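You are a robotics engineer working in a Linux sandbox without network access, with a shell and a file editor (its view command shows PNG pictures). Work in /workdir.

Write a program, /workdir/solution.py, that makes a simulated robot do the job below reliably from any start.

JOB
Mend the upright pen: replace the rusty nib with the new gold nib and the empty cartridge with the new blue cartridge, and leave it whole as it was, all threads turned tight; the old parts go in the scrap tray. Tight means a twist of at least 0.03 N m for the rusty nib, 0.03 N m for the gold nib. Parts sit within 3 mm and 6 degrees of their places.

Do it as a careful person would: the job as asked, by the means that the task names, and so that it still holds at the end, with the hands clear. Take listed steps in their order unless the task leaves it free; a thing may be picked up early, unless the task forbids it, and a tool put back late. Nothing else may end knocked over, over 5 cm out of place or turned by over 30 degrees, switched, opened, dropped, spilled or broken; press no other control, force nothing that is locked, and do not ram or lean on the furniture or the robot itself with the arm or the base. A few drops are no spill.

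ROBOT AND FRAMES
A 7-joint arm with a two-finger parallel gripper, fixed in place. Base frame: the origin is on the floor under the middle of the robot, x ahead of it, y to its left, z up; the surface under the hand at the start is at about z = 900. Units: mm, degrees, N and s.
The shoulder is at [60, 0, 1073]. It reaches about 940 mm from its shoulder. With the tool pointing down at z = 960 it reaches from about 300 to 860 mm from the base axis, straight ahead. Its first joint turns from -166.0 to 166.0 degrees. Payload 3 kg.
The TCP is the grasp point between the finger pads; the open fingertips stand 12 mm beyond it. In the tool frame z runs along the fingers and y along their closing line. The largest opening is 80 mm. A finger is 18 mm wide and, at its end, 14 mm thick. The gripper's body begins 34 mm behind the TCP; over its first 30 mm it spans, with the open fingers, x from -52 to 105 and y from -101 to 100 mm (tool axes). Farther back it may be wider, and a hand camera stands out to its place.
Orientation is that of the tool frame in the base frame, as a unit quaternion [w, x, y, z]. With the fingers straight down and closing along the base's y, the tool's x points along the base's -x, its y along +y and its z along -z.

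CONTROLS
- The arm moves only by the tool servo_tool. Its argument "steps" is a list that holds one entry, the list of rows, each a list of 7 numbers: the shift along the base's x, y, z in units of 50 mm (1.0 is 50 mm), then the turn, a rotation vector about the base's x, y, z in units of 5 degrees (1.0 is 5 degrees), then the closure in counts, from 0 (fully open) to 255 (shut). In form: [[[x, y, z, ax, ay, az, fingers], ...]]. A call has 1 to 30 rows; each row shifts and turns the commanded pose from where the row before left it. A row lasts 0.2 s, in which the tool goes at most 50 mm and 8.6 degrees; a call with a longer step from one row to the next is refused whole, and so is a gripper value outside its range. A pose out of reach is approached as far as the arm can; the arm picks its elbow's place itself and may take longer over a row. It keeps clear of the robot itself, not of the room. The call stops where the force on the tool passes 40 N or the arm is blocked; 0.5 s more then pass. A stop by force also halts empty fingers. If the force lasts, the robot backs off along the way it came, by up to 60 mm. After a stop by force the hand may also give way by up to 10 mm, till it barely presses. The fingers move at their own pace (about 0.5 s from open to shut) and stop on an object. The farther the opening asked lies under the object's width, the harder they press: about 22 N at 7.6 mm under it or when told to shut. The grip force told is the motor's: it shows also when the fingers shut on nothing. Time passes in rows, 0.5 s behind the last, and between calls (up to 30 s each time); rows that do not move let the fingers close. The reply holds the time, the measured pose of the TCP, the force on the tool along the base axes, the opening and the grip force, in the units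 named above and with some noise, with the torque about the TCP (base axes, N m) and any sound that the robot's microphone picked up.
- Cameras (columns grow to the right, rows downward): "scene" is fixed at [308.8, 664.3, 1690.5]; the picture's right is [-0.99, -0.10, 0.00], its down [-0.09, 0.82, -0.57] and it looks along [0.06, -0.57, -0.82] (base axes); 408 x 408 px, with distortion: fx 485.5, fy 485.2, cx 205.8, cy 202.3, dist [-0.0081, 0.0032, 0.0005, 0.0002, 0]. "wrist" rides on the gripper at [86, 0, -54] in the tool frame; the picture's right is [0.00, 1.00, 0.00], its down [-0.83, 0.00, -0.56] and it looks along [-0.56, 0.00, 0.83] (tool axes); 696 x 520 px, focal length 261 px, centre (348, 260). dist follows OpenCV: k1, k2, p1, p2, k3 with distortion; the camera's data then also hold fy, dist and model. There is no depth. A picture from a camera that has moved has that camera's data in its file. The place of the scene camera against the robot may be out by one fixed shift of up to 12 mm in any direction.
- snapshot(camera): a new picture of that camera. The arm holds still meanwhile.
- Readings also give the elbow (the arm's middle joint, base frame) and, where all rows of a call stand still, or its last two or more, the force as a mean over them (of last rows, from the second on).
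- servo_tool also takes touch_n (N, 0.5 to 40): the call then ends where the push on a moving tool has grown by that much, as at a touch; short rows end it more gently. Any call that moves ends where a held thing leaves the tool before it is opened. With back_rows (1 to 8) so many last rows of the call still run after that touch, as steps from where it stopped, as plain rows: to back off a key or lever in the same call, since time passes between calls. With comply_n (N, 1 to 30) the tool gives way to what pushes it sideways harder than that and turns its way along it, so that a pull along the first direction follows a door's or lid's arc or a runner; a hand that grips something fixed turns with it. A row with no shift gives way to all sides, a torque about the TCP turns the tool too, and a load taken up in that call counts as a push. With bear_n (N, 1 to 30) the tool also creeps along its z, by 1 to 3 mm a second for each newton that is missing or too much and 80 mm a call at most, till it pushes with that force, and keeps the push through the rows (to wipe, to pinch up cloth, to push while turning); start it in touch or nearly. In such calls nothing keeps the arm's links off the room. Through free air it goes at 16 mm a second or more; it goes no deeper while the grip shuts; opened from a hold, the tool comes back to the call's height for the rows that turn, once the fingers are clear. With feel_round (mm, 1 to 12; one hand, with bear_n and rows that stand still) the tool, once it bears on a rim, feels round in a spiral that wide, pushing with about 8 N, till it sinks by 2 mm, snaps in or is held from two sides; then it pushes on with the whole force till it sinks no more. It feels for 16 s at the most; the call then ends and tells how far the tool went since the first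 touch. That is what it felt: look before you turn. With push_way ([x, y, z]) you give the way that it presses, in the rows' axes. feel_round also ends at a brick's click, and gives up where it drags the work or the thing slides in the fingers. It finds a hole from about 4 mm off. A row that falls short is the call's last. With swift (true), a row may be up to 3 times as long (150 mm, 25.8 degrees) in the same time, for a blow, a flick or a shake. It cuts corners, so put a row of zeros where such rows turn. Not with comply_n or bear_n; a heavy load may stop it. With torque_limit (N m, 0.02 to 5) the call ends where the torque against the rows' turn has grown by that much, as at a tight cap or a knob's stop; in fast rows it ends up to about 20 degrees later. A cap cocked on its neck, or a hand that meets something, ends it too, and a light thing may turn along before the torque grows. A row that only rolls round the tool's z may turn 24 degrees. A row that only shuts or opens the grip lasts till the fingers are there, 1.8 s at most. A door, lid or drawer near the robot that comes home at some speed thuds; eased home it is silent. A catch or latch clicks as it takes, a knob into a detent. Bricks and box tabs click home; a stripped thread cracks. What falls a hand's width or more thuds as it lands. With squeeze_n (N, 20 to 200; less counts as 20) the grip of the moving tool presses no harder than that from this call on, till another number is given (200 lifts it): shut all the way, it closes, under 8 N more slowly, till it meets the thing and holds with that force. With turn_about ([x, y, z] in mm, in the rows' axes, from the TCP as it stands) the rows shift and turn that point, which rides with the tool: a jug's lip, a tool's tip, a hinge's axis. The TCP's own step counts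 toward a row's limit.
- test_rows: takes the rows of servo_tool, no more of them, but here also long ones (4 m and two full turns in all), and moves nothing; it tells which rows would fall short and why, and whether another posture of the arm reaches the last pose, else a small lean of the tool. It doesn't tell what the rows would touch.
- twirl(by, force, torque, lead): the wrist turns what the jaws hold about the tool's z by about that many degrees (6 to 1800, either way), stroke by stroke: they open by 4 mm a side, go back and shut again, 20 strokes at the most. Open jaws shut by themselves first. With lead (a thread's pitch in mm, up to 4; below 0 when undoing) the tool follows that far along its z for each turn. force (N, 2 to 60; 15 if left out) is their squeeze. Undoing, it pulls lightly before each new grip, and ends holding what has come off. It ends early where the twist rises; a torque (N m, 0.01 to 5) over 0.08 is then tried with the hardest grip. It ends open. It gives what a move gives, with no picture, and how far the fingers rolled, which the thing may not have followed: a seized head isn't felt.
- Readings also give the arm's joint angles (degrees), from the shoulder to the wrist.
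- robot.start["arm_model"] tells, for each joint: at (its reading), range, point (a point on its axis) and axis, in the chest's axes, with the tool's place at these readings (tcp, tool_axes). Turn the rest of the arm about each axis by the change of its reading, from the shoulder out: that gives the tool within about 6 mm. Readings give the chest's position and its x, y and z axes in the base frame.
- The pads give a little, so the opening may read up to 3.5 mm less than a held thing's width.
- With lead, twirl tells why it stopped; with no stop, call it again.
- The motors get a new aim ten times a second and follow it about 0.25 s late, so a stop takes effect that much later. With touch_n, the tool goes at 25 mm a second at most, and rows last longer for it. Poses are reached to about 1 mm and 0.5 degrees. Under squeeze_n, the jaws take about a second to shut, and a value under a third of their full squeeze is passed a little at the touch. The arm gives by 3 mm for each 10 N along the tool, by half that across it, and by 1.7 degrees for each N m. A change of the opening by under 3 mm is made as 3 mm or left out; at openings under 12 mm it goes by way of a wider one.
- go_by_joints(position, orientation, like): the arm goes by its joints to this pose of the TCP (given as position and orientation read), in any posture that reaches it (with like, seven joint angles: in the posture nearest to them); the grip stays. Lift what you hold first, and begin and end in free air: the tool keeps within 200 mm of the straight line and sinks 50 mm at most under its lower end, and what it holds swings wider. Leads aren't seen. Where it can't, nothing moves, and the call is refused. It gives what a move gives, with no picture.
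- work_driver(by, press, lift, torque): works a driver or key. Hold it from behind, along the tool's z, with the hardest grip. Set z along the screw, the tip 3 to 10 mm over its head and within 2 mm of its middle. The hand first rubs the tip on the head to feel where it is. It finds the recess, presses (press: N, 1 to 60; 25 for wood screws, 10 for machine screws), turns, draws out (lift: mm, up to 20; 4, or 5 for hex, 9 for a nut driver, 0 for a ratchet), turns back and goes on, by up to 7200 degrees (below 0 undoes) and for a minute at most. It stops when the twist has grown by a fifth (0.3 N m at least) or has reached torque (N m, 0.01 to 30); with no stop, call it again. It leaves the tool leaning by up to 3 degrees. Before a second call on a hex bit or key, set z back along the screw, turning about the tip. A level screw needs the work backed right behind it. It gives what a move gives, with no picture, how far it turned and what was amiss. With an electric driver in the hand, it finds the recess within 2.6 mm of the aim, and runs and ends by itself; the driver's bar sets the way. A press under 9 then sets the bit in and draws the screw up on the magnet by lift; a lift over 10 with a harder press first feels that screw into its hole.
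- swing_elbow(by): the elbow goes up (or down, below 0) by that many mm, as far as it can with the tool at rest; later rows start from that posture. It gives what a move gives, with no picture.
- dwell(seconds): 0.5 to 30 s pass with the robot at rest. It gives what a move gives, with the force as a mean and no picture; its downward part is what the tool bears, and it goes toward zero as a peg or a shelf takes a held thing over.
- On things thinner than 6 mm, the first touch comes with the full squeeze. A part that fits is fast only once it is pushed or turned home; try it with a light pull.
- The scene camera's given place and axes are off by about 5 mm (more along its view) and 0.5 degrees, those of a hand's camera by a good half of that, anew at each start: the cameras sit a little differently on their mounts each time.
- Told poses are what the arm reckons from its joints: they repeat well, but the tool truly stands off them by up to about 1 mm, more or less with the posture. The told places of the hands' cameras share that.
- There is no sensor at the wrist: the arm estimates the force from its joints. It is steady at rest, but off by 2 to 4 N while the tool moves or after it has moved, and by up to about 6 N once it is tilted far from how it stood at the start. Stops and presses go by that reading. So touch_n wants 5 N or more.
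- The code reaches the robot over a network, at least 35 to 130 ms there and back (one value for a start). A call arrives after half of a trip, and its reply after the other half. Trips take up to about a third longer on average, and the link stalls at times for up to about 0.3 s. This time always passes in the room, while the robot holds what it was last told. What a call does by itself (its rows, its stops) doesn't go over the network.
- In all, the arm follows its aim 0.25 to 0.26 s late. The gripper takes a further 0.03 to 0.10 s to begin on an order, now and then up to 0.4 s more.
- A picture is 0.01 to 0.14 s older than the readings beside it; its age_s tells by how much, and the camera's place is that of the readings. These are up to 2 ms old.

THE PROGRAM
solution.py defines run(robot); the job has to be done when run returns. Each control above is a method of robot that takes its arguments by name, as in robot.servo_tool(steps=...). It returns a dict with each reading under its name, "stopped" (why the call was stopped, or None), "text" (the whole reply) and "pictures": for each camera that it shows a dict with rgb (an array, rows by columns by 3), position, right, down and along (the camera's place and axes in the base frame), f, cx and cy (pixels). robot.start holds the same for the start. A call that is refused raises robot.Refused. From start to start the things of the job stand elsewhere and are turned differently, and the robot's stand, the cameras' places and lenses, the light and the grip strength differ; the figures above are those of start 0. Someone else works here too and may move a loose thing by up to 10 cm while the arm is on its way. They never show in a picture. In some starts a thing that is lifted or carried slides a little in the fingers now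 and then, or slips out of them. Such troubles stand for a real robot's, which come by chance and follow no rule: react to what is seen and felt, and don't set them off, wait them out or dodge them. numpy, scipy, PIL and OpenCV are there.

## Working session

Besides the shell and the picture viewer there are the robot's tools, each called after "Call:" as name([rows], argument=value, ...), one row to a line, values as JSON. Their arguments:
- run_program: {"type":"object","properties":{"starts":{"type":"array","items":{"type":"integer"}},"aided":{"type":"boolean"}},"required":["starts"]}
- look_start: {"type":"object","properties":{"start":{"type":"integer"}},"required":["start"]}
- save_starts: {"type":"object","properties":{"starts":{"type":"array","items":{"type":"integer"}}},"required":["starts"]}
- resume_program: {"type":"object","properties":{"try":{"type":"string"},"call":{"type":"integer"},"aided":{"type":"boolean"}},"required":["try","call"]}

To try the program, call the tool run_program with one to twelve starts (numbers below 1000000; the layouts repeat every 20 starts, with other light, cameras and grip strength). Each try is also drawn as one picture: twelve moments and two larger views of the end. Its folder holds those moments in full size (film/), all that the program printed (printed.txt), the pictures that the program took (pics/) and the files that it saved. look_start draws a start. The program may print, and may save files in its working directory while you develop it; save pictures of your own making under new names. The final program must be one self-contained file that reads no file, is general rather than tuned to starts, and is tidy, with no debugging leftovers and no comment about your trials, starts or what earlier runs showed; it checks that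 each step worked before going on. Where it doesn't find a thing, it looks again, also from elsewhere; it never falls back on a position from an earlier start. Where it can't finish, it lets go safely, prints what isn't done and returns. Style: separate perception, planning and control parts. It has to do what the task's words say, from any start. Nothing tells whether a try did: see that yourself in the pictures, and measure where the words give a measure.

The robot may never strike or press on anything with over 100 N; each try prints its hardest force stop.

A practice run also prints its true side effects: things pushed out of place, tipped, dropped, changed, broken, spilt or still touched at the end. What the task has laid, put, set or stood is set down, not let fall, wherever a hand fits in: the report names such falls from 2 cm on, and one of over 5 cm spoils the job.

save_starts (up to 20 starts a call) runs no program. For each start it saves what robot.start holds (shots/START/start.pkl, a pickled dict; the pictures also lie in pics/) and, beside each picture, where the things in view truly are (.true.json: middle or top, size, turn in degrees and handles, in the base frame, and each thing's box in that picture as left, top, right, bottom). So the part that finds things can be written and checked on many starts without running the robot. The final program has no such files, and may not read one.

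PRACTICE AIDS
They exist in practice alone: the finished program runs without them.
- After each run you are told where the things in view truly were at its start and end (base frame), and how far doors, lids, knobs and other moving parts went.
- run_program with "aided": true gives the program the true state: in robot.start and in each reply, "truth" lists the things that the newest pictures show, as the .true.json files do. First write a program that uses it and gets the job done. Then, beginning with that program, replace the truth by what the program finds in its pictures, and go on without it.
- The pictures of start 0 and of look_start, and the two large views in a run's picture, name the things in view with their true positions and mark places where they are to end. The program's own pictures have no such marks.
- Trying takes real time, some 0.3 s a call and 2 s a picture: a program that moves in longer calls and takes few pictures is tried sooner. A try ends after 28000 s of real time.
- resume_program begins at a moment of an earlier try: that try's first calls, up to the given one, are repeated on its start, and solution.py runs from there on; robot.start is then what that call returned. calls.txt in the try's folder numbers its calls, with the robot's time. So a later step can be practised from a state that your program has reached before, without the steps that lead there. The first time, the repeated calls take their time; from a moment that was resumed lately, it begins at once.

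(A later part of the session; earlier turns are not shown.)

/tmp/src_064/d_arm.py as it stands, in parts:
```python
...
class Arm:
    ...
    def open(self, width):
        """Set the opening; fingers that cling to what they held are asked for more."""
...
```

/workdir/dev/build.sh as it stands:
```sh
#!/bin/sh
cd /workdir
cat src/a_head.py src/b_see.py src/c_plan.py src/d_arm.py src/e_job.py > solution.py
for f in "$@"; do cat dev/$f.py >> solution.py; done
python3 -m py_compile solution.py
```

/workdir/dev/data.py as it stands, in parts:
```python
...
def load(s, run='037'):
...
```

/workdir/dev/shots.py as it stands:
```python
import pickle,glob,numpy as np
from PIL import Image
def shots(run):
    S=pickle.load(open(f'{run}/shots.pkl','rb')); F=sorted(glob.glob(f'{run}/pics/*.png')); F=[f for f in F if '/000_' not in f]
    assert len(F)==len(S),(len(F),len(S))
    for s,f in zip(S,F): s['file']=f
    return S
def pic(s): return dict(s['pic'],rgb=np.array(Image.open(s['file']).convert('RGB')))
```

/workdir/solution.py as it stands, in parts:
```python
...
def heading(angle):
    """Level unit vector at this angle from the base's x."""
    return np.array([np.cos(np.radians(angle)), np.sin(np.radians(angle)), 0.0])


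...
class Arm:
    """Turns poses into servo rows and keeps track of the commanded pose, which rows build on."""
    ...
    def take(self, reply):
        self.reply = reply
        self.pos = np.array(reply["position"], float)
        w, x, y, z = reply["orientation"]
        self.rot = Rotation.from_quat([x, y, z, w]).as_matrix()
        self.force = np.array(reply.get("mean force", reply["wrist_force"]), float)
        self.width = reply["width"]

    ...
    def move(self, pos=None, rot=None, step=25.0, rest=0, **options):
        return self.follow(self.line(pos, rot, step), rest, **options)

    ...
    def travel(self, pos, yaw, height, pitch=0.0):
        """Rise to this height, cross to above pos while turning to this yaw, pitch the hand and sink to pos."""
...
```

```bash
cd /workdir; grep -n 'take_standing' runs/065_start2000/trace.txt; awk '/> take_standing/{f=1} f' runs/065_start2000/trace.txt | cut -c1-200 | head -110
```

```text
1243:        > take_standing cap [559.5, 239.6, 900.0] [V,V,V,V]
1252:        < take_standing True
        > take_standing cap [559.5, 239.6, 900.0] [V,V,V,V]
          < spot_clip 100.30
          < choose_yaw 124.61
          > grip cap [559.5, 239.6, 950.0] 124.61
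            #121 servo t 249.8 [559.3, 239.7, 1067.3] F [0.29, 0.3, -0.7] w 30.6
            #122 servo t 253.4 [559.8, 239.2, 996.8] F [0.24, 0.39, -0.89] w 30.6
            #123 servo t 255.9 [559.6, 239.5, 950.5] F [1.1, 0.6, -1.0] w 30.6
            #124 servo t 257.5 [559.6, 239.5, 950.6] F [1.13, 0.6, -0.98] w 16.1
          < grip True
        < take_standing True
        > lift cap
          #125 servo t 260.9 [558.7, 239.4, 1115.4] F [0.8, -0.5, -0.6] w 16.1
      < retrieve True
      > park_cap
        > measure_seat cap
          < choose_yaw 124.19
          #126 servo t 264.3 [422.1, 378.6, 1115.1] F [0.83, 0.95, -1.61] w 16.1
          #127 snap [422.1, 378.6, 1115.1] pen cap [421, 378, 1101] y-89.0 t0; HELD cap x-1.2 y0.1 slid1.1 t0
          #128 servo t 267.8 [422.3, 378.1, 1115.6] F [0.06, -0.77, -1.59] w 16.1
          #129 snap [422.3, 378.1, 1115.6] pen cap [422, 380, 1102] y-168.0 t0; HELD cap x-1.7 y-0.9 slid0.6 t0
          < spot_foot 50.00
          < fit_rods Fit[[422.9, 378.6, 0.0]] lean 0.0 share 0.00
          > find_block [V,V] [422.9, 378.6, 0.0]
            < spot_block [[460.9, 490.6, 0.0],[-0.1, 1.0, 0.0]]
            > measure_block [460.9, 490.6, 0.0]
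              #130 servo t 273.4 [459.9, 490.3, 1115.3] F [0.22, 0.25, -0.72] w 16.1
              #131 snap [459.9, 490.3, 1115.3] pen cap [459, 489, 1101] y-62.0 t0; HELD cap x-1.6 y0.1 slid1.3 t0
              #132 servo t 277.4 [459.9, 490.8, 1115.5] F [1.38, 0.12, -1.94] w 16.1
              #133 snap [459.9, 490.8, 1115.5] pen cap [459, 492, 1102] y-152.0 t0; HELD cap x-1.5 y-0.4 slid0.5 t0
              #134 servo t 281.3 [459.6, 490.8, 1115.2] F [0.85, 0.68, -1.73] w 16.1
              #135 snap [459.6, 490.8, 1115.2] pen cap [461, 491, 1101] y118.0 t0; HELD cap x-1.1 y-0.9 slid1.2 t0
              #136 servo t 285.2 [460.1, 490.4, 1115.8] F [-0.02, 1.08, -0.71] w 16.1
              #137 snap [460.1, 490.4, 1115.8] pen cap [461, 489, 1102] y28.0 t0; HELD cap x-1.6 y-0.5 slid0.8 t0
              < spot_block [[460.9, 494.6, 0.0],[-0.1, -1.0, 0.0]]
              < fit_rods Fit[[460.0, 451.8, 0.0],[461.6, 496.8, 0.0],[463.2, 541.7, 0.0]] lean 0.0 share 0.24
              < fit_rods Fit[[462.4, 541.6, 0.0],[461.4, 496.6, 0.0],[460.3, 451.6, 0.0]] lean 0.0 share 0.50
            < measure_block False
            #138 servo t 289.5 [422.4, 378.5, 1205.6] F [1.56, 0.23, -0.86] w 16.1
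            #139 snap [422.4, 378.5, 1205.6] pen cap [423, 377, 1192] y23.0 t0; HELD cap x-1.5 y-0.6 slid0.6 t0
            #140 servo t 293.3 [422.2, 378.3, 1205.7] F [-0.36, -0.02, -0.22] w 16.1
            #141 snap [422.2, 378.3, 1205.7] pen cap [424, 379, 1192] y114.0 t1; HELD cap x-1.8 y-0.9 slid0.7 t1
            #142 servo t 297.2 [422.1, 378.5, 1205.3] F [1.05, -0.1, -1.06] w 16.1
            #143 snap [422.1, 378.5, 1205.3] pen cap [421, 380, 1192] y-156.0 t0; HELD cap x-1.8 y-0.4 slid0.3 t0
            #144 servo t 301.1 [422.2, 378.4, 1205.5] F [0.5, 0.25, -1.59] w 16.1
            #145 snap [422.2, 378.4, 1205.5] pen cap [421, 377, 1192] y-67.0 t0; HELD cap x-1.9 y0.1 slid0.5 t0
            < spot_block [[460.9, 496.6, 0.0],[0.1, -1.0, 0.0]]
            > measure_block [460.9, 496.6, 0.0]
              #146 servo t 305.8 [459.6, 496.4, 1115.3] F [0.82, 0.86, -1.47] w 16.1
              #147 snap [459.6, 496.4, 1115.3] pen cap [459, 495, 1102] y-62.0 t0; HELD cap x-1.5 y0.4 slid0.3 t0
              #148 servo t 309.6 [459.9, 496.5, 1115.1] F [1.33, 0.96, -1.71] w 16.1
              #149 snap [459.9, 496.5, 1115.1] pen cap [459, 498, 1101] y-151.0 t0; HELD cap x-1.7 y-0.6 slid1.1 t0
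              #150 servo t 313.5 [459.8, 496.2, 1115.4] F [0.63, 0.5, -1.34] w 16.1
              #151 snap [459.8, 496.2, 1115.4] pen cap [462, 497, 1102] y119.0 t0; HELD cap x-2.0 y-1.2 slid0.4 t0
              #152 servo t 317.4 [460.0, 496.4, 1115.4] F [0.15, 0.71, -1.41] w 16.1
              #153 snap [460.0, 496.4, 1115.4] pen cap [462, 495, 1102] y29.0 t0; HELD cap x-2.4 y0.1 slid0.4 t0
              < spot_block [[460.9, 496.6, 0.0],[-0.1, -1.0, 0.0]]
              < fit_rods Fit[[459.9, 451.5, 0.0],[460.8, 496.5, 0.0],[461.8, 541.5, 0.0]] lean 0.0 share 0.46
              < fit_rods Fit[[462.2, 541.8, 0.0],[461.2, 496.8, 0.0],[460.2, 451.8, 0.0]] lean 0.0 share 0.48
            < measure_block False
            #154 servo t 322.6 [421.4, 378.7, 1285.6] F [1.59, 0.44, -0.94] w 16.1
            #155 snap [421.4, 378.7, 1285.6] pen cap [423, 377, 1272] y24.0 t0; HELD cap x-2.4 y-0.2 slid0.6 t0
            #156 servo t 326.4 [421.7, 378.9, 1285.5] F [0.75, -0.1, -2.02] w 16.1
            #157 snap [421.7, 378.9, 1285.5] pen cap [424, 380, 1272] y113.0 t0; HELD cap x-2.4 y-0.9 slid0.5 t0
            #158 servo t 330.3 [421.3, 379.1, 1285.6] F [0.74, -0.59, -0.2] w 16.1
            #159 snap [421.3, 379.1, 1285.6] pen cap [421, 381, 1272] y-157.0 t0; HELD cap x-1.6 y-1.2 slid0.6 t0
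            #160 servo t 334.1 [421.7, 378.6, 1285.5] F [0.0, -0.18, -0.9] w 16.1
            #161 snap [421.7, 378.6, 1285.5] pen cap [420, 378, 1272] y-66.0 t0; HELD cap x-1.7 y-0.8 slid0.5 t0
            < spot_block [[458.9, 496.6, 0.0],[0.1, -1.0, 0.0]]
            > measure_block [458.9, 496.6, 0.0]
              #162 servo t 341.1 [457.6, 496.8, 1116.3] F [-0.57, 1.22, -2.3] w 16.1
              #163 snap [457.6, 496.8, 1116.3] pen cap [456, 495, 1102] y-61.0 t0; HELD cap x-2.4 y-0.2 slid1.3 t0
              #164 servo t 345.0 [457.7, 497.1, 1116.0] F [0.28, -0.62, -0.48] w 16.1
              #165 snap [457.7, 497.1, 1116.0] pen cap [457, 498, 1102] y-151.0 t0; HELD cap x-1.1 y-0.3 slid1.0 t0
              #166 servo t 348.8 [458.1, 497.0, 1115.8] F [0.44, 0.29, -0.68] w 16.1
              #167 snap [458.1, 497.0, 1115.8] pen cap [460, 498, 1102] y119.0 t0; HELD cap x-2.0 y-0.8 slid0.8 t0
              #168 servo t 352.7 [458.1, 497.1, 1116.5] F [-0.45, -0.32, -1.04] w 16.1
              #169 snap [458.1, 497.1, 1116.5] pen cap [460, 495, 1103] y29.0 t0; HELD cap x-2.8 y-0.4 slid0.5 t0
              < spot_block [[460.9, 496.6, 0.0],[-0.1, -1.0, 0.0]]
              < fit_rods Fit[[459.9, 451.6, 0.0],[460.9, 496.6, 0.0],[461.8, 541.6, 0.0]] lean 0.0 share 0.47
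              < fit_rods Fit[[462.3, 541.8, 0.0],[461.1, 496.8, 0.0],[460.0, 451.8, 0.0]] lean 0.0 share 0.54
            < measure_block True
          < choose_yaw -42.61
          #170 servo t 357.3 [461.1, 542.1, 1115.9] F [-0.34, -0.34, -0.51] w 16.1
          #171 snap [461.1, 542.1, 1115.9] pen cap [463, 542, 1102] y105.0 t0; HELD cap x-1.5 y-1.2 slid0.9 t0
          #172 servo t 360.9 [460.9, 542.3, 1116.0] F [0.49, -0.12, -0.62] w 16.1
          #173 snap [460.9, 542.3, 1116.0] pen cap [462, 540, 1102] y25.0 t0; HELD cap x-2.4 y-0.9 slid1.0 t0
          < spot_foot 49.25
          < fit_rods Fit[[462.3, 541.5, 0.0]] lean 0.0 share 0.92
        < measure_seat [[462.3, 541.5, 0.0],-42.61]
        > lower [462.3, 541.5, 0.0] -42.61 938.00 914.00 7
          #174 servo t 363.8 [461.4, 541.6, 988.6] F [-0.8, 0.8, -0.2] w 16.1
          #175 servo t 364.8 [461.5, 541.6, 988.9] F [-0.8, 0.8, -0.1] w 16.1
          #176 servo t 365.8 [462.1, 540.9, 988.0] F [-0.3, 0.2, -1.1] w 16.1
          #177 servo t 366.8 [462.9, 541.4, 988.0] F [-0.1, 0.7, -1.1] w 16.1
          #178 servo t 367.8 [462.5, 542.5, 988.1] F [0.2, 0.5, -1.3] w 16.1
          #179 servo t 368.7 [462.1, 540.7, 988.3] F [0.4, 0.3, -1.6] w 16.1
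          #180 servo t 369.7 [462.1, 540.7, 988.2] F [0.5, 0.4, -1.5] w 16.1
          #181 servo t 371.6 [462.0, 540.7, 980.6] F [-0.4, -0.2, 0.3] w 16.1 stopped in row 7: the force on the tool changed by as much a
        #182 servo t 388.9 [464.9, 540.1, 980.6] F [0.04, 0.4, 7.29] w 16.1 the tool went since the first touch: [2.8, -0.8, -0.1]
        > measure_seat cap
          < choose_yaw -42.61
          #183 servo t 393.5 [463.4, 540.5, 1110.0] F [1.16, 0.45, -0.17] w 16.1
          #184 snap [463.4, 540.5, 1110.0] blue cartridge [461, 496, 941] y-93.0 t0; gold nib [449, 511, 936] y7.0 t90; pen cap [465, 541, 1096] y106.0 t1; spares block [462, 497, 915] y-91.0 t0; HELD
          #185 servo t 397.0 [462.8, 541.3, 1109.9] F [0.74, 1.0, -0.54] w 16.1
          #186 snap [462.8, 541.3, 1109.9] pen cap [464, 539, 1096] y26.0 t1; HELD cap x-2.4 y-0.8 slid0.9 t1
          < spot_foot 49.25
          < fit_rods Fit[[462.1, 541.8, 0.0]] lean 0.0 share 1.00
        < measure_seat [[462.1, 541.8, 0.0],-42.61]
        > lower [462.1, 541.8, 0.0] -42.61 938.00 914.00 7
          #187 servo t 399.8 [462.6, 540.9, 982.8] F [0.2, 0.2, -0.5] w 16.1
```

```bash
cd /workdir; grep -n '^21[0-3]\b\|^ *21[0-3][ :.]' runs/065_start2010/calls.txt | cut -c1-900; head -3 runs/065_start2010/calls.txt | cut -c1-400
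```

```text
210:210 372.6 s servo_tool
211:211 374.6 s servo_tool
212:212 376.2 s servo_tool
213:213 377.0 s servo_tool
1 0.5 s test_rows
2 2.1 s servo_tool
3 3.8 s go_by_joints
```

```bash
cd /workdir; grep -v 'best_puts\|stays_in_front\|roomy' runs/065_start2000/trace.txt | awk '/> take_standing/{exit} 1' | cut -c1-230 | tail -150
```

```text
      #13 servo t 26.0 [429.6, 413.3, 1082.5] F [0.53, 0.41, -0.84] w 80.0
      #14 snap [429.6, 413.3, 1082.5] 
      #15 servo t 30.1 [430.1, 413.5, 1082.5] F [0.73, 0.13, -1.53] w 80.0
      #16 snap [430.1, 413.5, 1082.5] 
      #17 servo t 34.0 [429.7, 413.8, 1082.7] F [0.29, 0.18, -0.84] w 80.0
      #18 snap [429.7, 413.8, 1082.7] 
      #19 servo t 37.8 [429.8, 413.8, 1082.6] F [0.81, 0.24, 0.32] w 80.0
      #20 snap [429.8, 413.8, 1082.6] 
      < spot_block [[437.9, 418.2, 0.0],[-0.3, -1.0, 0.0]]
      < fit_rods Fit[[422.9, 378.6, 0.0],[433.5, 422.3, 0.0],[444.0, 466.1, 0.0]] lean 0.0 share 0.94
    < measure_block True
  > find_tray [V,V,V,V] [419.9, 260.2, 0.0]
    < spot_tray [[419.9, 107.2, 0.0],93]
> take_cap_off
  < choose_yaw -24.17
  > remove cap <function Job.take_cap_off.<locals>.<lambda> at 0x7f7c35093c40> <bound method run.<locals>.wrap.<locals>.g of <<run_path>.Job object at 0x7f7c1f5bd7f0>> 1040.00
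    > pull_off cap -24.17 11 7.50 [14]
      > grip cap [419.9, 260.2, 1030.0] -24.17
        #21 servo t 40.1 [429.9, 413.8, 1082.6] F [0.84, 0.17, 0.41] w 30.9
        #22 servo t 42.7 [419.8, 259.1, 1076.5] F [0.6, 0.1, -0.1] w 30.9
        #23 servo t 45.3 [420.0, 259.2, 1030.6] F [0.5, 0.3, -1.6] w 30.9
        #24 servo t 46.3 [419.3, 260.2, 1029.8] F [0.7, 0.5, -0.8] w 30.9
        #25 servo t 47.8 [419.3, 260.2, 1029.9] F [0.73, 0.44, -0.89] w 16.1
      < grip True
      > lean 11 4 7.50
        #26 servo t 49.4 [422.6, 266.9, 1030.0] F [-0.11, -1.12, 0.21] w 16.1
        #27 servo t 50.6 [422.7, 267.3, 1030.0] F [-1.84, -4.68, -0.95] w 16.1
        #28 servo t 51.8 [423.1, 267.5, 1029.9] F [-4.73, -8.11, 0.32] w 16.1
        #29 servo t 52.9 [423.0, 267.8, 1029.8] F [-5.62, -10.7, 1.79] w 16.1
      < lean 6.25
        #30 snap [423.0, 267.8, 1029.8] pen cap [422, 266, 1017] y-91.0 t5; pen barrel [421, 261, 943] y-91.0 t4
      < band 972.75
      #31 servo t 54.4 [424.4, 270.2, 1040.9] F [-2.2, -6.4, -2.9] w 16.0 heard: pop
        #32 snap [424.4, 270.2, 1040.9] pen cap [423, 268, 1029] y-92.0 t7; rusty nib [423, 265, 1008] y-90.0 t4; pen barrel [421, 261, 944] y-90.0 t4
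      < band 973.50
      > straighten
        #33 servo t 56.0 [420.0, 260.1, 1043.9] F [0.3, 0.3, -1.8] w 16.0
    > carry cap <bound method run.<locals>.wrap.<locals>.g of <<run_path>.Job object at 0x7f7c1f5bd7f0>>
      > lift cap
        #34 servo t 57.8 [419.8, 260.6, 1114.7] F [1.3, 0.4, -1.0] w 16.1
      > park_cap
        > measure_seat cap
          < choose_yaw -55.81
          #35 servo t 59.8 [421.8, 345.0, 1115.2] F [0.2, -0.6, -1.8] w 16.1
          #36 servo t 61.2 [422.0, 378.6, 1114.7] F [0.26, -0.09, -0.87] w 45.1 heard: thud
          #37 servo t 62.8 [422.1, 378.5, 1114.7] F [-0.03, -0.65, -1.05] w 0.0
      > retrieve cap
        > find_loose cap [422.1, 378.5, 1114.7]
          #38 servo t 65.9 [421.9, 378.7, 1128.2] F [0.93, 1.16, -1.89] w 0.0
          #39 snap [421.9, 378.7, 1128.2] pen cap [440, 331, 909] y-123.0 t89; rusty nib [420, 260, 1008] y-90.0 t0; pen barrel [420, 260, 943] y-90.0 t0
          #40 servo t 69.8 [422.1, 378.6, 1128.3] F [0.71, 0.72, -0.79] w 0.0
          #41 snap [422.1, 378.6, 1128.3] 
          #42 servo t 73.7 [421.7, 379.1, 1128.3] F [0.2, 0.2, 0.05] w 0.0
          #43 snap [421.7, 379.1, 1128.3] 
          #44 servo t 77.5 [421.8, 378.9, 1128.2] F [0.61, 0.37, -0.75] w 0.0
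          #45 snap [421.8, 378.9, 1128.2] 
          < spot_part [[408.6, 353.5, 910.3],[0.8, -0.6, 0.0]]
          #46 servo t 81.0 [438.2, 332.7, 1067.7] F [0.16, 0.53, -2.3] w 0.0
          #47 snap [438.2, 332.7, 1067.7] 
          #48 servo t 84.9 [438.4, 332.6, 1067.9] F [0.83, 0.41, -1.34] w 0.0
          #49 snap [438.4, 332.6, 1067.9] 
          #50 servo t 88.8 [438.3, 332.6, 1067.9] F [-0.32, -0.45, -0.5] w 0.0
          #51 snap [438.3, 332.6, 1067.9] 
          #52 servo t 92.8 [438.4, 332.3, 1067.8] F [-0.67, 0.4, -0.76] w 0.0
          #53 snap [438.4, 332.3, 1067.8] 
          < spot_part [[408.9, 353.2, 910.4],[0.8, -0.6, 0.0]]
        < find_loose [[408.9, 353.2, 910.4],[0.8, -0.6, 0.0],[V,V,V,V]]
        > plan_righting cap [408.9, 353.2, 910.4] [0.8, -0.6, 0.0]
        < plan_righting [Pick(pose=(np.float64(100.56311067699902), 20, array([450.1610291 , 324.96381758, 915.54819622])), opening=np.float64(52.041630500300826), span=17, foot=array([-48.74138342,   0.        , -12.27436947]), a
        > move_over cap Pick(pose=(np.float64(100.56311067699902), 20, array([450.1610291 , 324.96381758, 915.54819622])), opening=np.float64(52.041630500300826), span=17, foot=array([-48.74138342,   0.        , -12.27436947]), ax
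          #56 servo t 96.3 [438.4, 332.4, 1067.8] F [-0.88, 0.54, -0.84] w 52.3
          > sink 100.56 20 [450.2, 325.0, 915.5] 12
            #57 servo t 101.5 [449.6, 325.2, 1067.8] F [0.15, 0.27, -0.55] w 52.3
            #58 servo t 102.9 [449.6, 324.3, 1068.3] F [-0.2, 1.7, 0.1] w 52.3
            #59 servo t 108.8 [450.3, 324.9, 935.5] F [0.1, 1.1, 0.3] w 52.3
            #60 servo t 111.4 [449.7, 325.2, 915.8] F [-0.1, 0.7, -0.6] w 52.3
          < sink True
          #61 servo t 113.2 [449.7, 325.1, 916.0] F [0.54, 0.73, -0.67] w 18.2
          #62 servo t 117.6 [449.9, 324.6, 1140.2] F [0.5, -0.5, -1.1] w 18.2
          > sink 109.64 20.00 [564.3, 227.9, 913.6] 6
            #64 servo t 120.4 [563.7, 227.8, 1139.9] F [0.51, -0.02, -1.11] w 18.2
            #65 servo t 121.8 [563.8, 227.7, 1140.4] F [-0.6, 1.3, -0.7] w 18.1
            #66 servo t 128.3 [563.9, 228.2, 993.3] F [0.0, 0.1, 0.4] w 18.1
            #67 servo t 131.3 [564.2, 228.4, 934.0] F [-1.0, 0.8, 0.7] w 18.1
            #68 servo t 134.3 [564.1, 227.6, 915.9] F [0.5, -0.3, -1.1] w 18.1 stopped in row 12: the force on the tool changed by as much 
          < sink True
          #69 servo t 135.5 [564.0, 227.9, 916.0] F [1.01, -0.48, -1.18] w 47.1
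          #70 servo t 138.6 [563.6, 227.9, 1068.2] F [-0.1, 0.2, -0.5] w 47.1
        > find_loose cap [563.6, 227.9, 1068.2]
          #71 servo t 143.3 [563.1, 227.7, 1128.1] F [0.27, 0.33, -1.83] w 47.1
          #72 snap [563.1, 227.7, 1128.1] blue cartridge [462, 498, 941] y-93.0 t4; gold nib [448, 510, 936] y-7.0 t90; pen cap [569, 247, 910] y-159.0 t90; spares block [462, 496, 915] y-91.0 t0
          #73 servo t 147.2 [563.5, 227.8, 1127.9] F [0.12, 0.92, -1.34] w 47.1
          #74 snap [563.5, 227.8, 1127.9] 
          #75 servo t 151.1 [563.6, 227.9, 1128.1] F [0.69, 0.24, 0.29] w 47.1
          #76 snap [563.6, 227.9, 1128.1] 
          #77 servo t 155.0 [563.9, 227.8, 1128.2] F [0.78, 0.98, -0.72] w 47.1
          #78 snap [563.9, 227.8, 1128.2] 
          < spot_part [[583.4, 208.2, 910.6],[-0.4, 0.9, 0.0]]
          #79 servo t 158.4 [570.5, 242.6, 1067.8] F [0.52, 0.93, -0.5] w 47.1
          #80 snap [570.5, 242.6, 1067.8] 
          #81 servo t 162.3 [570.1, 242.9, 1067.8] F [0.79, -0.61, -0.92] w 47.1
          #82 snap [570.1, 242.9, 1067.8] 
          #83 servo t 166.2 [570.1, 243.0, 1068.0] F [2.28, 0.96, -1.25] w 47.1
          #84 snap [570.1, 243.0, 1068.0] 
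          #85 servo t 170.0 [570.4, 243.0, 1067.9] F [0.59, -0.03, -0.73] w 47.1
          #86 snap [570.4, 243.0, 1067.9] 
          < spot_part [[555.6, 282.4, 910.5],[0.4, -0.9, 0.0]]
        < find_loose [[555.6, 282.4, 910.5],[0.4, -0.9, 0.0],[V,V,V,V]]
        > plan_righting cap [555.6, 282.4, 910.5] [0.4, -0.9, 0.0]
        < plan_righting [Pick(pose=(np.float64(95.62640310457711), -15, array([573.18049725, 235.6407827 , 915.17473269])), opening=np.float64(32.422780524298645), span=17, foot=array([-47.07718651,   0.        ,  17.49071313]), a
        > move_over cap Pick(pose=(np.float64(95.62640310457711), -15, array([573.18049725, 235.6407827 , 915.17473269])), opening=np.float64(32.422780524298645), span=17, foot=array([-47.07718651,   0.        ,  17.49071313]), ax
          #89 servo t 173.6 [570.4, 243.0, 1068.0] F [0.75, -0.05, -0.76] w 32.1
          > sink 95.63 -15 [573.2, 235.6, 915.2] 12
            #90 servo t 177.8 [573.6, 236.1, 1067.4] F [0.81, 0.57, -1.39] w 32.1
            #91 servo t 178.9 [572.9, 235.5, 1068.2] F [1.7, -1.0, -0.8] w 32.1
            #92 servo t 184.9 [573.6, 236.1, 935.5] F [0.6, 0.1, -0.4] w 32.1
            #93 servo t 187.5 [573.5, 235.8, 915.1] F [0.4, -0.5, -0.2] w 32.1
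          < sink True
          #94 servo t 189.0 [573.4, 235.8, 915.3] F [0.09, -0.38, 0.0] w 15.6
          #95 servo t 193.4 [573.5, 235.8, 1139.5] F [0.9, -0.5, -1.3] w 15.6
          > sink 85.64 75.00 [560.3, 244.9, 950.0] 6
            #97 servo t 195.4 [560.8, 244.9, 1139.9] F [0.86, -0.56, -1.24] w 15.6
            #98 servo t 198.2 [560.7, 244.9, 1140.4] F [0.3, -0.8, 0.7] w 15.6
            #99 servo t 204.8 [560.7, 245.0, 990.0] F [0.7, 0.0, -1.4] w 15.6
            #100 servo t 206.2 [560.6, 245.1, 970.1] F [0.2, 0.1, 0.1] w 15.6
            #101 servo t 209.2 [560.0, 245.3, 949.9] F [0.1, -0.7, 1.2] w 15.6 stopped in row 12: the force on the tool changed by as much 
          < sink True
          #102 servo t 210.8 [560.0, 245.3, 949.9] F [0.31, -0.77, 0.9] w 46.6
          #103 servo t 213.3 [560.5, 245.1, 1067.5] F [-1.3, -0.8, -1.0] w 46.6
        > find_loose cap [560.5, 245.1, 1067.5]
          #104 servo t 219.9 [559.9, 245.2, 1127.3] F [0.7, 0.6, -0.5] w 46.6
          #105 servo t 220.7 [559.9, 245.2, 1127.3] F [0.7, 0.66, -0.62] w 46.6
          #106 snap [559.9, 245.2, 1127.3] pen cap [559, 241, 937] y-166.0 t0
          #107 servo t 224.5 [560.0, 245.0, 1127.7] F [0.36, 0.41, -0.53] w 46.6
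          #108 snap [560.0, 245.0, 1127.7] 
          #109 servo t 228.4 [560.3, 245.0, 1127.8] F [-0.04, 0.31, -1.62] w 46.6
          #110 snap [560.3, 245.0, 1127.8] 
          #111 servo t 232.3 [560.5, 244.8, 1128.0] F [0.08, -0.74, -0.91] w 46.6
          #112 snap [560.5, 244.8, 1128.0] 
          < spot_part [[559.4, 239.8, 908.4],[0.0, 0.0, 1.0]]
          #113 servo t 236.0 [559.3, 239.2, 1068.0] F [1.08, -0.57, -1.84] w 46.6
          #114 snap [559.3, 239.2, 1068.0] 
          #115 servo t 239.9 [559.6, 238.9, 1068.2] F [-0.77, -0.58, -0.46] w 46.6
          #116 snap [559.6, 238.9, 1068.2] 
          #117 servo t 243.7 [559.5, 239.4, 1068.1] F [0.34, 1.04, -0.72] w 46.6
          #118 snap [559.5, 239.4, 1068.1] 
          #119 servo t 247.6 [559.3, 239.7, 1067.1] F [0.47, 0.02, -0.93] w 46.6
          #120 snap [559.3, 239.7, 1067.1] 
          < spot_part [[559.5, 239.6, 900.6],[0.0, 0.0, 1.0]]
        < find_loose [[559.5, 239.6, 900.0],[0.0, 0.0, 1.0],[V,V,V,V]]
```

View /workdir/runs/065_start2000/film.png

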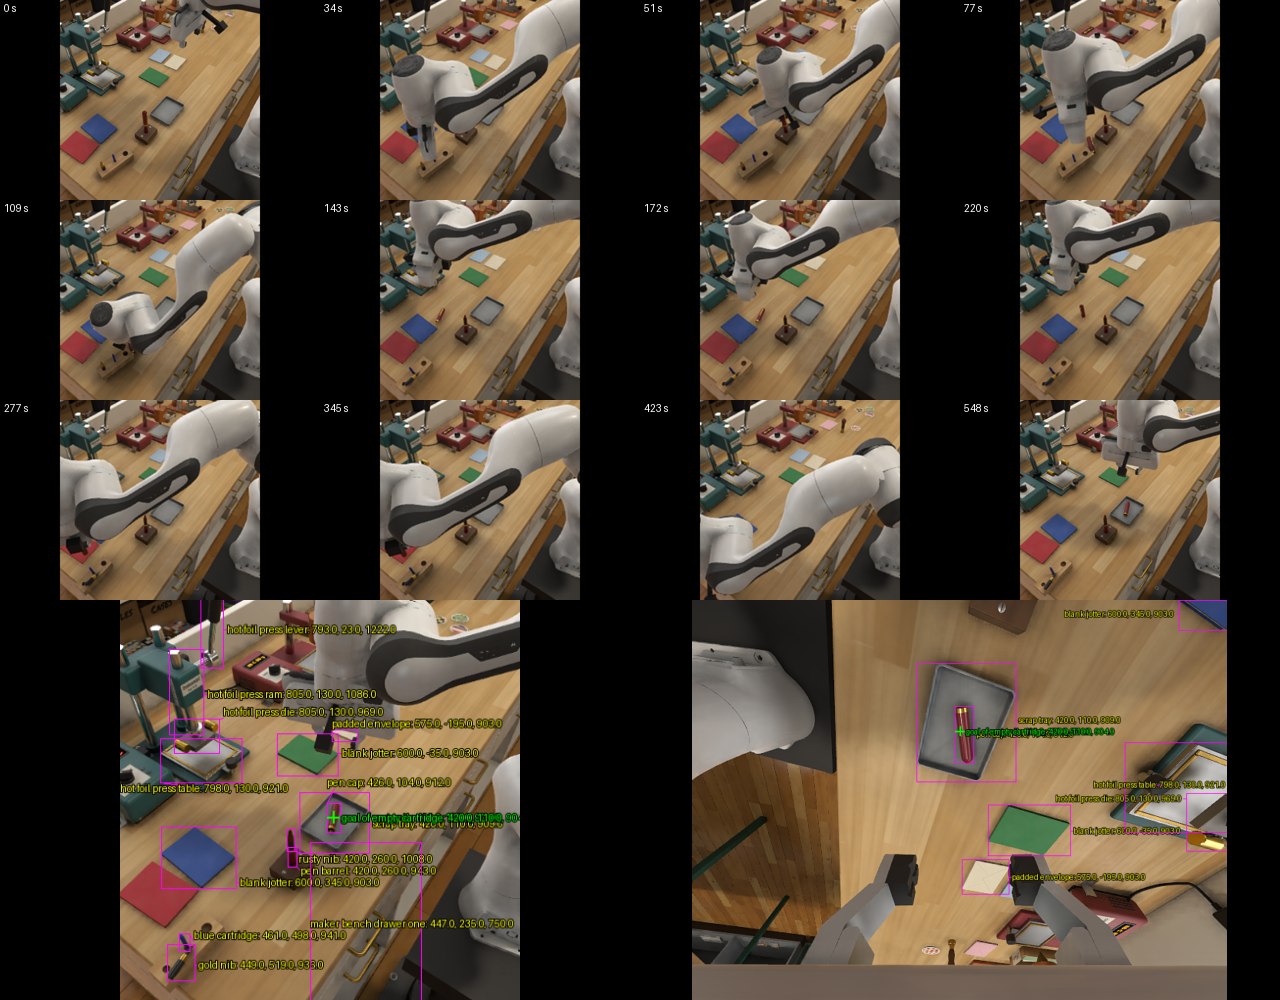

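```bash
cd /workdir; python3 - <<'E'
import pickle
S=pickle.load(open('runs/065_start2000/shots.pkl','rb'))
for s in S:
    if s['n']>135: break
    t={x['name']:x for x in s['truth'] or []}
    print(s['n'],s['pos'].round(),[(k,t[k].get('centre'),t[k].get('tilt')) for k in ('spares block','gold nib','blue cartridge') if k in t])
E
grep -l 'find_block' runs/*/trace.txt | while read f; do n=$(grep -c '> find_block' $f); [ $n -gt 1 ] && echo $f $n; done; cat dev/v.py
```

```text
4 [ 340.  211. 1230.] [('spares block', [434.0, 422.0, 915.0], 0), ('gold nib', [445.0, 466.0, 957.0], 0), ('blue cartridge', [434.0, 422.0, 941.0], 0)]
6 [ 414.  256. 1083.] [('spares block', [434.0, 422.0, 915.0], 0), ('gold nib', [445.0, 466.0, 957.0], 0), ('blue cartridge', [434.0, 422.0, 941.0], 0)]
8 [ 414.  256. 1083.] [('spares block', [434.0, 422.0, 915.0], 0), ('gold nib', [445.0, 466.0, 957.0], 0), ('blue cartridge', [434.0, 422.0, 941.0], 0)]
10 [ 413.  256. 1082.] [('spares block', [434.0, 422.0, 915.0], 0), ('gold nib', [445.0, 466.0, 957.0], 0), ('blue cartridge', [434.0, 422.0, 941.0], 0)]
12 [ 414.  257. 1082.] [('spares block', [434.0, 422.0, 915.0], 0), ('gold nib', [445.0, 466.0, 957.0], 0), ('blue cartridge', [434.0, 422.0, 941.0], 0)]
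14 [ 430.  413. 1082.] [('spares block', [434.0, 422.0, 915.0], 0), ('gold nib', [445.0, 466.0, 957.0], 0), ('blue cartridge', [434.0, 422.0, 941.0], 0)]
16 [ 430.  414. 1082.] [('spares block', [434.0, 422.0, 915.0], 0), ('gold nib', [445.0, 466.0, 957.0], 0), ('blue cartridge', [434.0, 422.0, 941.0], 0)]
18 [ 430.  414. 1083.] [('spares block', [434.0, 422.0, 915.0], 0), ('gold nib', [445.0, 466.0, 957.0], 0), ('blue cartridge', [434.0, 422.0, 941.0], 0)]
20 [ 430.  414. 1083.] [('spares block', [434.0, 422.0, 915.0], 0), ('gold nib', [445.0, 466.0, 957.0], 0), ('blue cartridge', [434.0, 422.0, 941.0], 0)]
30 [ 423.  268. 1030.] [('spares block', [434.0, 422.0, 915.0], 0), ('gold nib', [445.0, 466.0, 957.0], 0), ('blue cartridge', [434.0, 422.0, 941.0], 0)]
32 [ 424.  270. 1041.] [('spares block', [434.0, 422.0, 915.0], 0), ('gold nib', [445.0, 466.0, 957.0], 0), ('blue cartridge', [434.0, 422.0, 941.0], 0)]
39 [ 422.  379. 1128.] [('spares block', [434.0, 422.0, 915.0], 0), ('gold nib', [445.0, 466.0, 957.0], 0), ('blue cartridge', [434.0, 422.0, 941.0], 0)]
41 [ 422.  379. 1128.] [('spares block', [434.0, 422.0, 915.0], 0), ('gold nib', [445.0, 466.0, 957.0], 0), ('blue cartridge', [434.0, 422.0, 941.0], 0)]
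43 [ 422.  379. 1128.] [('spares block', [434.0, 422.0, 915.0], 0), ('gold nib', [445.0, 466.0, 957.0], 0), ('blue cartridge', [434.0, 422.0, 941.0], 0)]
45 [ 422.  379. 1128.] [('spares block', [434.0, 422.0, 915.0], 0), ('gold nib', [445.0, 466.0, 957.0], 0), ('blue cartridge', [434.0, 422.0, 941.0], 0)]
47 [ 438.  333. 1068.] [('spares block', [434.0, 422.0, 915.0], 0), ('gold nib', [445.0, 466.0, 957.0], 0), ('blue cartridge', [434.0, 422.0, 941.0], 0)]
49 [ 438.  333. 1068.] [('spares block', [434.0, 422.0, 915.0], 0), ('gold nib', [445.0, 466.0, 957.0], 0), ('blue cartridge', [434.0, 422.0, 941.0], 0)]
51 [ 438.  333. 1068.] [('spares block', [434.0, 422.0, 915.0], 0), ('gold nib', [445.0, 466.0, 957.0], 0), ('blue cartridge', [434.0, 422.0, 941.0], 0)]
53 [ 438.  332. 1068.] [('spares block', [434.0, 422.0, 915.0], 0), ('gold nib', [445.0, 466.0, 957.0], 0), ('blue cartridge', [434.0, 422.0, 941.0], 0)]
72 [ 563.  228. 1128.] [('spares block', [462.0, 496.0, 915.0], 0), ('gold nib', [448.0, 510.0, 936.0], 90), ('blue cartridge', [462.0, 498.0, 941.0], 4)]
74 [ 564.  228. 1128.] [('spares block', [462.0, 496.0, 915.0], 0), ('gold nib', [448.0, 510.0, 936.0], 90), ('blue cartridge', [462.0, 498.0, 941.0], 4)]
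76 [ 564.  228. 1128.] [('spares block', [462.0, 496.0, 915.0], 0), ('gold nib', [448.0, 510.0, 936.0], 90), ('blue cartridge', [462.0, 498.0, 941.0], 4)]
78 [ 564.  228. 1128.] [('spares block', [462.0, 496.0, 915.0], 0), ('gold nib', [448.0, 510.0, 936.0], 90), ('blue cartridge', [462.0, 498.0, 941.0], 4)]
80 [ 570.  243. 1068.] [('spares block', [462.0, 496.0, 915.0], 0), ('gold nib', [448.0, 510.0, 936.0], 90), ('blue cartridge', [462.0, 498.0, 941.0], 4)]
82 [ 570.  243. 1068.] [('spares block', [462.0, 496.0, 915.0], 0), ('gold nib', [448.0, 510.0, 936.0], 90), ('blue cartridge', [462.0, 498.0, 941.0], 4)]
84 [ 570.  243. 1068.] [('spares block', [462.0, 496.0, 915.0], 0), ('gold nib', [448.0, 510.0, 936.0], 90), ('blue cartridge', [462.0, 498.0, 941.0], 4)]
86 [ 570.  243. 1068.] [('spares block', [462.0, 496.0, 915.0], 0), ('gold nib', [448.0, 510.0, 936.0], 90), ('blue cartridge', [462.0, 498.0, 941.0], 4)]
106 [ 560.  245. 1127.] [('spares block', [462.0, 496.0, 915.0], 0), ('gold nib', [448.0, 510.0, 936.0], 90), ('blue cartridge', [462.0, 498.0, 941.0], 4)]
108 [ 560.  245. 1128.] [('spares block', [462.0, 496.0, 915.0], 0), ('gold nib', [448.0, 510.0, 936.0], 90), ('blue cartridge', [462.0, 498.0, 941.0], 4)]
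110 [ 560.  245. 1128.] [('spares block', [462.0, 496.0, 915.0], 0), ('gold nib', [448.0, 510.0, 936.0], 90), ('blue cartridge', [462.0, 498.0, 941.0], 4)]
112 [ 560.  245. 1128.] [('spares block', [462.0, 496.0, 915.0], 0), ('gold nib', [448.0, 510.0, 936.0], 90), ('blue cartridge', [462.0, 498.0, 941.0], 4)]
114 [ 559.  239. 1068.] [('spares block', [462.0, 496.0, 915.0], 0), ('gold nib', [448.0, 510.0, 936.0], 90), ('blue cartridge', [462.0, 498.0, 941.0], 4)]
116 [ 560.  239. 1068.] [('spares block', [462.0, 496.0, 915.0], 0), ('gold nib', [448.0, 510.0, 936.0], 90), ('blue cartridge', [462.0, 498.0, 941.0], 4)]
118 [ 560.  239. 1068.] [('spares block', [462.0, 496.0, 915.0], 0), ('gold nib', [448.0, 510.0, 936.0], 90), ('blue cartridge', [462.0, 498.0, 941.0], 4)]
120 [ 559.  240. 1067.] [('spares block', [462.0, 496.0, 915.0], 0), ('gold nib', [448.0, 510.0, 936.0], 90), ('blue cartridge', [462.0, 498.0, 941.0], 4)]
127 [ 422.  379. 1115.] [('spares block', [462.0, 496.0, 915.0], 0), ('gold nib', [448.0, 510.0, 936.0], 90), ('blue cartridge', [462.0, 498.0, 941.0], 4)]
129 [ 422.  378. 1116.] [('spares block', [462.0, 496.0, 915.0], 0), ('gold nib', [448.0, 510.0, 936.0], 90), ('blue cartridge', [462.0, 498.0, 941.0], 4)]
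131 [ 460.  490. 1115.] [('spares block', [462.0, 496.0, 915.0], 0), ('gold nib', [448.0, 510.0, 936.0], 90), ('blue cartridge', [462.0, 498.0, 941.0], 4)]
133 [ 460.  491. 1116.] [('spares block', [462.0, 496.0, 915.0], 0), ('gold nib', [448.0, 510.0, 936.0], 90), ('blue cartridge', [462.0, 498.0, 941.0], 4)]
135 [ 460.  491. 1115.] [('spares block', [462.0, 496.0, 915.0], 0), ('gold nib', [448.0, 510.0, 936.0], 90), ('blue cartridge', [462.0, 498.0, 941.0], 4)]
runs/044_start3/trace.txt 2
runs/056_start2006/trace.txt 2
runs/056_start2018/trace.txt 2
runs/059_start2002/trace.txt 2
runs/059_start2010/trace.txt 2
runs/059_start2012/trace.txt 2
runs/065_start2000/trace.txt 2
import sys; sys.path.insert(0,'dev')
from shots import *
from PIL import Image, ImageDraw
# v.py out scale x0,y0,x1,y1 cols run:n ...
out,sc,crop,cols=sys.argv[1],float(sys.argv[2]),tuple(map(int,sys.argv[3].split(','))),int(sys.argv[4])
ims=[]
for a in sys.argv[5:]:
    r,ns=a.split(':')
    S={s['n']:s for s in shots('runs/'+r)}
    for n in ns.split(','):
        im=Image.open(S[int(n)]['file']).convert('RGB').crop(crop); im=im.resize((int(im.width*sc),int(im.height*sc)),Image.BICUBIC)
        ImageDraw.Draw(im).text((2,2),r[-4:]+':'+n,fill=(255,255,0)); ims.append(im)
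w,h=ims[0].size; W=Image.new('RGB',(w*cols,h*((len(ims)+cols-1)//cols)))
for i,im in enumerate(ims): W.paste(im,(i%cols*w,i//cols*h))
W.save(out)
```

```bash
cd /workdir; cat dev/e6.py | head -40; sh dev/build.sh; cat >> solution.py <<'E'

def run(robot):
    arm = Arm(robot)
    print(robot.start['text'])
    arm.closure = 187
    arm.move(np.array([336.7, 473.0, 965.0]), step=5, touch_n=10)
    print(arm.reply['text'])
    print(robot.test_rows(steps=[[[0,0,-0.3,0,0,0,187]]])['text'])
    print([ (r) for r in robot.start['arm_model']['range']] if 'arm_model' in robot.start else None)
E
python3 - <<'E'
import pickle
s=pickle.load(open('/workdir/shots/0/start.pkl','rb')); print(s['arm_model'])
E
```

```text
def run(robot):
    job=Job(robot); arm=job.arm; job.find_pen(); arm.shut()
    def probe(x,y,yaw):
        rot=hand_frame(yaw); pos=at_height(job.pen-rot@np.array([x,y,0.]),1030)
        arm.travel(pos,yaw,1085); arm.settle(pos,rot)
        hit=not arm.move(at_height(arm.aim_pos,948),step=4,touch_n=7)
        print(f'({x},{y}):', ('%.0f'%(1054-arm.pos[2])) if hit else '-',end='; ')
        arm.move(at_height(arm.aim_pos,1040))
    for x,y in [(-80,0),(-68,0),(-62,0),(-50,18),(-50,25),(-50,35),(-42,25),(-42,50),(-36,50),(-30,50),(-24,50),(-36,85),(-30,85),(0,102),(0,108),
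                (24,0),(30,0),(36,0),(50,0),(65,0),(80,0),(88,0),(102,0),(110,0),(120,0),(130,0),(45,20),(45,30),(45,40),(65,20),(65,30),(90,18),(90,26),(90,34),(36,50),(30,50),(-50,-18),(-50,-25),(90,-26),(65,-30)]:
        probe(x,y,0)
    arm.move(at_height(arm.aim_pos,1150))
{'at': [0.36, -11.39, 1.06, 114.63, 0.42, 76.64, 1.29], 'range': [[-164.0, 164.0], [-99.0, 99.0], [-164.0, 164.0], [6.0, 174.0], [-164.0, 164.0], [-33.0, 179.0], [-209.0, 119.0]], 'point': [[60.0, 0.0, 0.0], [60.0, 0.0, 0.0], [-2.4, -0.4, 309.8], [78.5, 1.6, 326.1], [471.0, 11.3, 318.4], [471.0, 11.3, 318.4], [559.2, 13.6, 211.5]], 'axis': [[0.0, 0.0, 1.0], [-0.0063, 1.0, 0.0], [-0.1974, -0.0012, 0.9803], [-0.0245, 0.9997, -0.0037], [0.9731, 0.023, -0.2292], [-0.0228, 0.9997, 0.0035], [0.0018, 0.0036, -1.0]], 'slides': [False, False, False, False, False, False, False], 'tcp': [559.4, 14.0, 111.5], 'tool_axes': [[-1.0, -0.0004, -0.0018], [-0.0004, 1.0, 0.0036], [0.0018, 0.0036, -1.0]]}
```

Call:
resume_program(try="065_start2010", call=211, aided=true)

```text
start 2010: the program ran to its end; ended at 376 s after 2 calls; force stops 0; side effects: none; picture: runs/066_start2010/film.png
truly, at the start (base frame, mm): blue cartridge middle [337.0, 473.0, 941.0], turned -119.0 degrees; gold nib middle [359.0, 513.0, 957.0], turned -119.0 degrees; pen cap middle [419.0, 310.0, 1017.0], turned -90.0 degrees; scrap tray top [420.0, 160.0, 904.0], turned -90.0 degrees; pen barrel middle [420.0, 310.0, 943.0], turned -90.0 degrees; scrap tray middle [420.0, 160.0, 909.0], turned -90.0 degrees; blank jotter middle [600.0, 395.0, 903.0], turned -94.0 degrees; spares block middle [337.0, 473.0, 915.0], turned -119.0 degrees; hot foil press ram middle [805.0, 180.0, 1086.0], slid to -0.0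 (shut 0.0, open 36.0); hot foil press lever middle [793.0, 73.0, 1222.0], turned to -0.0 degrees (shut 0.0, open 65.0); blank jotter middle [600.0, 15.0, 903.0], turned -91.0 degrees; blank jotter middle [600.0, 500.0, 903.0], turned -87.0 degrees; hot foil press die middle [805.0, 180.0, 969.0], slid to -0.0 (shut 0.0, open 18.0); maker bench drawer one middle [447.0, 285.0, 750.0], slid to 0.0 (shut 0.0, open 331.0)
truly, at the end (base frame, mm): blue cartridge middle [337.0, 473.0, 941.0], turned -119.0 degrees; gold nib middle [359.0, 513.0, 957.0], turned -119.0 degrees; pen cap middle [315.0, 433.0, 955.0], turned -56.0 degrees; spares block middle [337.0, 473.0, 915.0], turned -119.0 degrees; blank jotter middle [600.0, 500.0, 903.0], turned -87.0 degrees; blank jotter middle [600.0, 395.0, 903.0], turned -94.0 degrees; maker bench drawer one middle [447.0, 285.0, 750.0], slid to 0.0 (shut 0.0, open 331.0); scrap tray middle [420.0, 160.0, 909.0], turned -90.0 degrees; maker bench drawer two middle [447.0, 285.0, 604.0], slid to 0.0 (shut 0.0, open 331.0)
truly, parts that move: hot foil press ram slides from 0 (shut) to 36 (open) mm: -0 at the start, -0 to -0 on the way, -0 at the end; hot foil press lever turns from 0 (shut) to 65 (open) degrees: -0 at the start, -0 to -0 on the way, -0 at the end; hot foil press die slides from 0 (shut) to 18 (open) mm: -0 at the start, -0 to -0 on the way, -0 at the end; maker bench drawer one slides from 0 (shut) to 331 (open) mm: 0 at the start, 0 to 0 on the way, 0 at the end; hot foil press power switch turns from -45 (shut) to 45 (open) degrees: -45 at the start, -45 to -45 on the way, -45 at the end; hot foil press table slides from 0 (shut) to 130 (open) mm: 0 at the start, 0 to 0 on the way, 0 at the end; maker bench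 drawer two slides from 0 (shut) to 331 (open) mm: 0 at the start, 0 to 0 on the way, 0 at the end
t: 374.6
position: [337.0, 473.4, 999.0]
orientation: [-0.001, -0.256, 0.967, -0.002]
wrist_force: [-1.0, 0.6, -0.5]
mean force: [-0.92, 0.71, -0.69]
wrist_torque: [-0.1, -0.16, -0.06]
width: 21.4
grip_force: 0.0
joint angles: [-51.1, -96.5, 69.9, 116.6, 86.5, 111.0, -17.1]
elbow: [-79.1, 295.8, 1064.9]
joints allow a turn about the tool's z of: [130.0, -70.0]
chest position: [-0.1, 0.0, 1073.0]
chest axes: [[1.0, 0.0, 0.0], [0.0, 1.0, 0.0], [0.0, 0.0, 1.0]]
t: 376.2
position: [337.4, 473.2, 979.1]
orientation: [-0.002, -0.256, 0.967, -0.002]
wrist_force: [-1.3, 0.3, -0.2]
wrist_torque: [-0.14, -0.12, 0.01]
width: 21.4
grip_force: 0.1
joint angles: [-50.7, -98.7, 71.4, 117.7, 89.0, 110.7, -16.9]
elbow: [-80.1, 294.1, 1050.9]
out of reach, approached as far as the arm can: row 5 (row 5: the arm would meet the robot's body; short by 4.0 mm and 0.0 degrees)
joints allow a turn about the tool's z of: [130.0, -100.0]
chest position: [-0.1, 0.0, 1073.0]
chest axes: [[1.0, 0.0, 0.0], [0.0, 1.0, 0.0], [0.0, 0.0, 1.0]]
would fall short: row 1 (row 1: the arm would meet the robot's body; short by 11.0 mm and 0.0 degrees; another posture of the arm reaches the last pose)
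[[-164.0, 164.0], [-99.0, 99.0], [-164.0, 164.0], [6.0, 174.0], [-164.0, 164.0], [-33.0, 179.0], [-209.0, 119.0]]
```

```bash
cd /workdir; sh dev/build.sh; cat >> solution.py <<'E'

def run(robot):
    arm = Arm(robot)
    arm.closure = 187
    def show(tag):
        r = arm.reply
        print(tag, r['t'], r['position'], r['joint angles'], r['elbow'], 'aside %.0f' % ((np.array(r['elbow']) - arm.shoulder) @ heading(arm.side(arm.pos) + 90)), r['stopped'])
    show('start')
    arm.move(np.array([336.7, 473.0, 1065.0])); show('up')
    arm.take(robot.swing_elbow(by=400)); print(arm.reply['text']); show('swung')
    arm.take(robot.swing_elbow(by=400)); print(arm.reply['text']); show('swung')
    side = arm.side(arm.pos)
    for yaw in (side - 90, side, side + 90, side + 180, side + 90, side, side - 90, side + 180, side - 90, side - 108, side + 198, side - 108, side):
        arm.travel(np.array([336.7, 473.0, 1065.0]), yaw, 1065); show('yaw %.0f' % (yaw - side))
    for k in range(3):
        arm.travel(np.array([420, 160.0, 1065.0]), 100, 1065); show('tray')
        arm.travel(np.array([420, 160.0, 1065.0]), 100, 1065, 45); show('pitch')
        arm.move(np.array([420, 160.0, 1000.0])); show('low')
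        arm.travel(np.array([420, 160.0, 1065.0]), 100, 1065); show('unpitch')
        arm.travel(np.array([336.7, 473.0, 1065.0]), side, 1065); show('back')
    arm.take(robot.swing_elbow(by=400)); show('swung')
E
```

```text
(no output)
```

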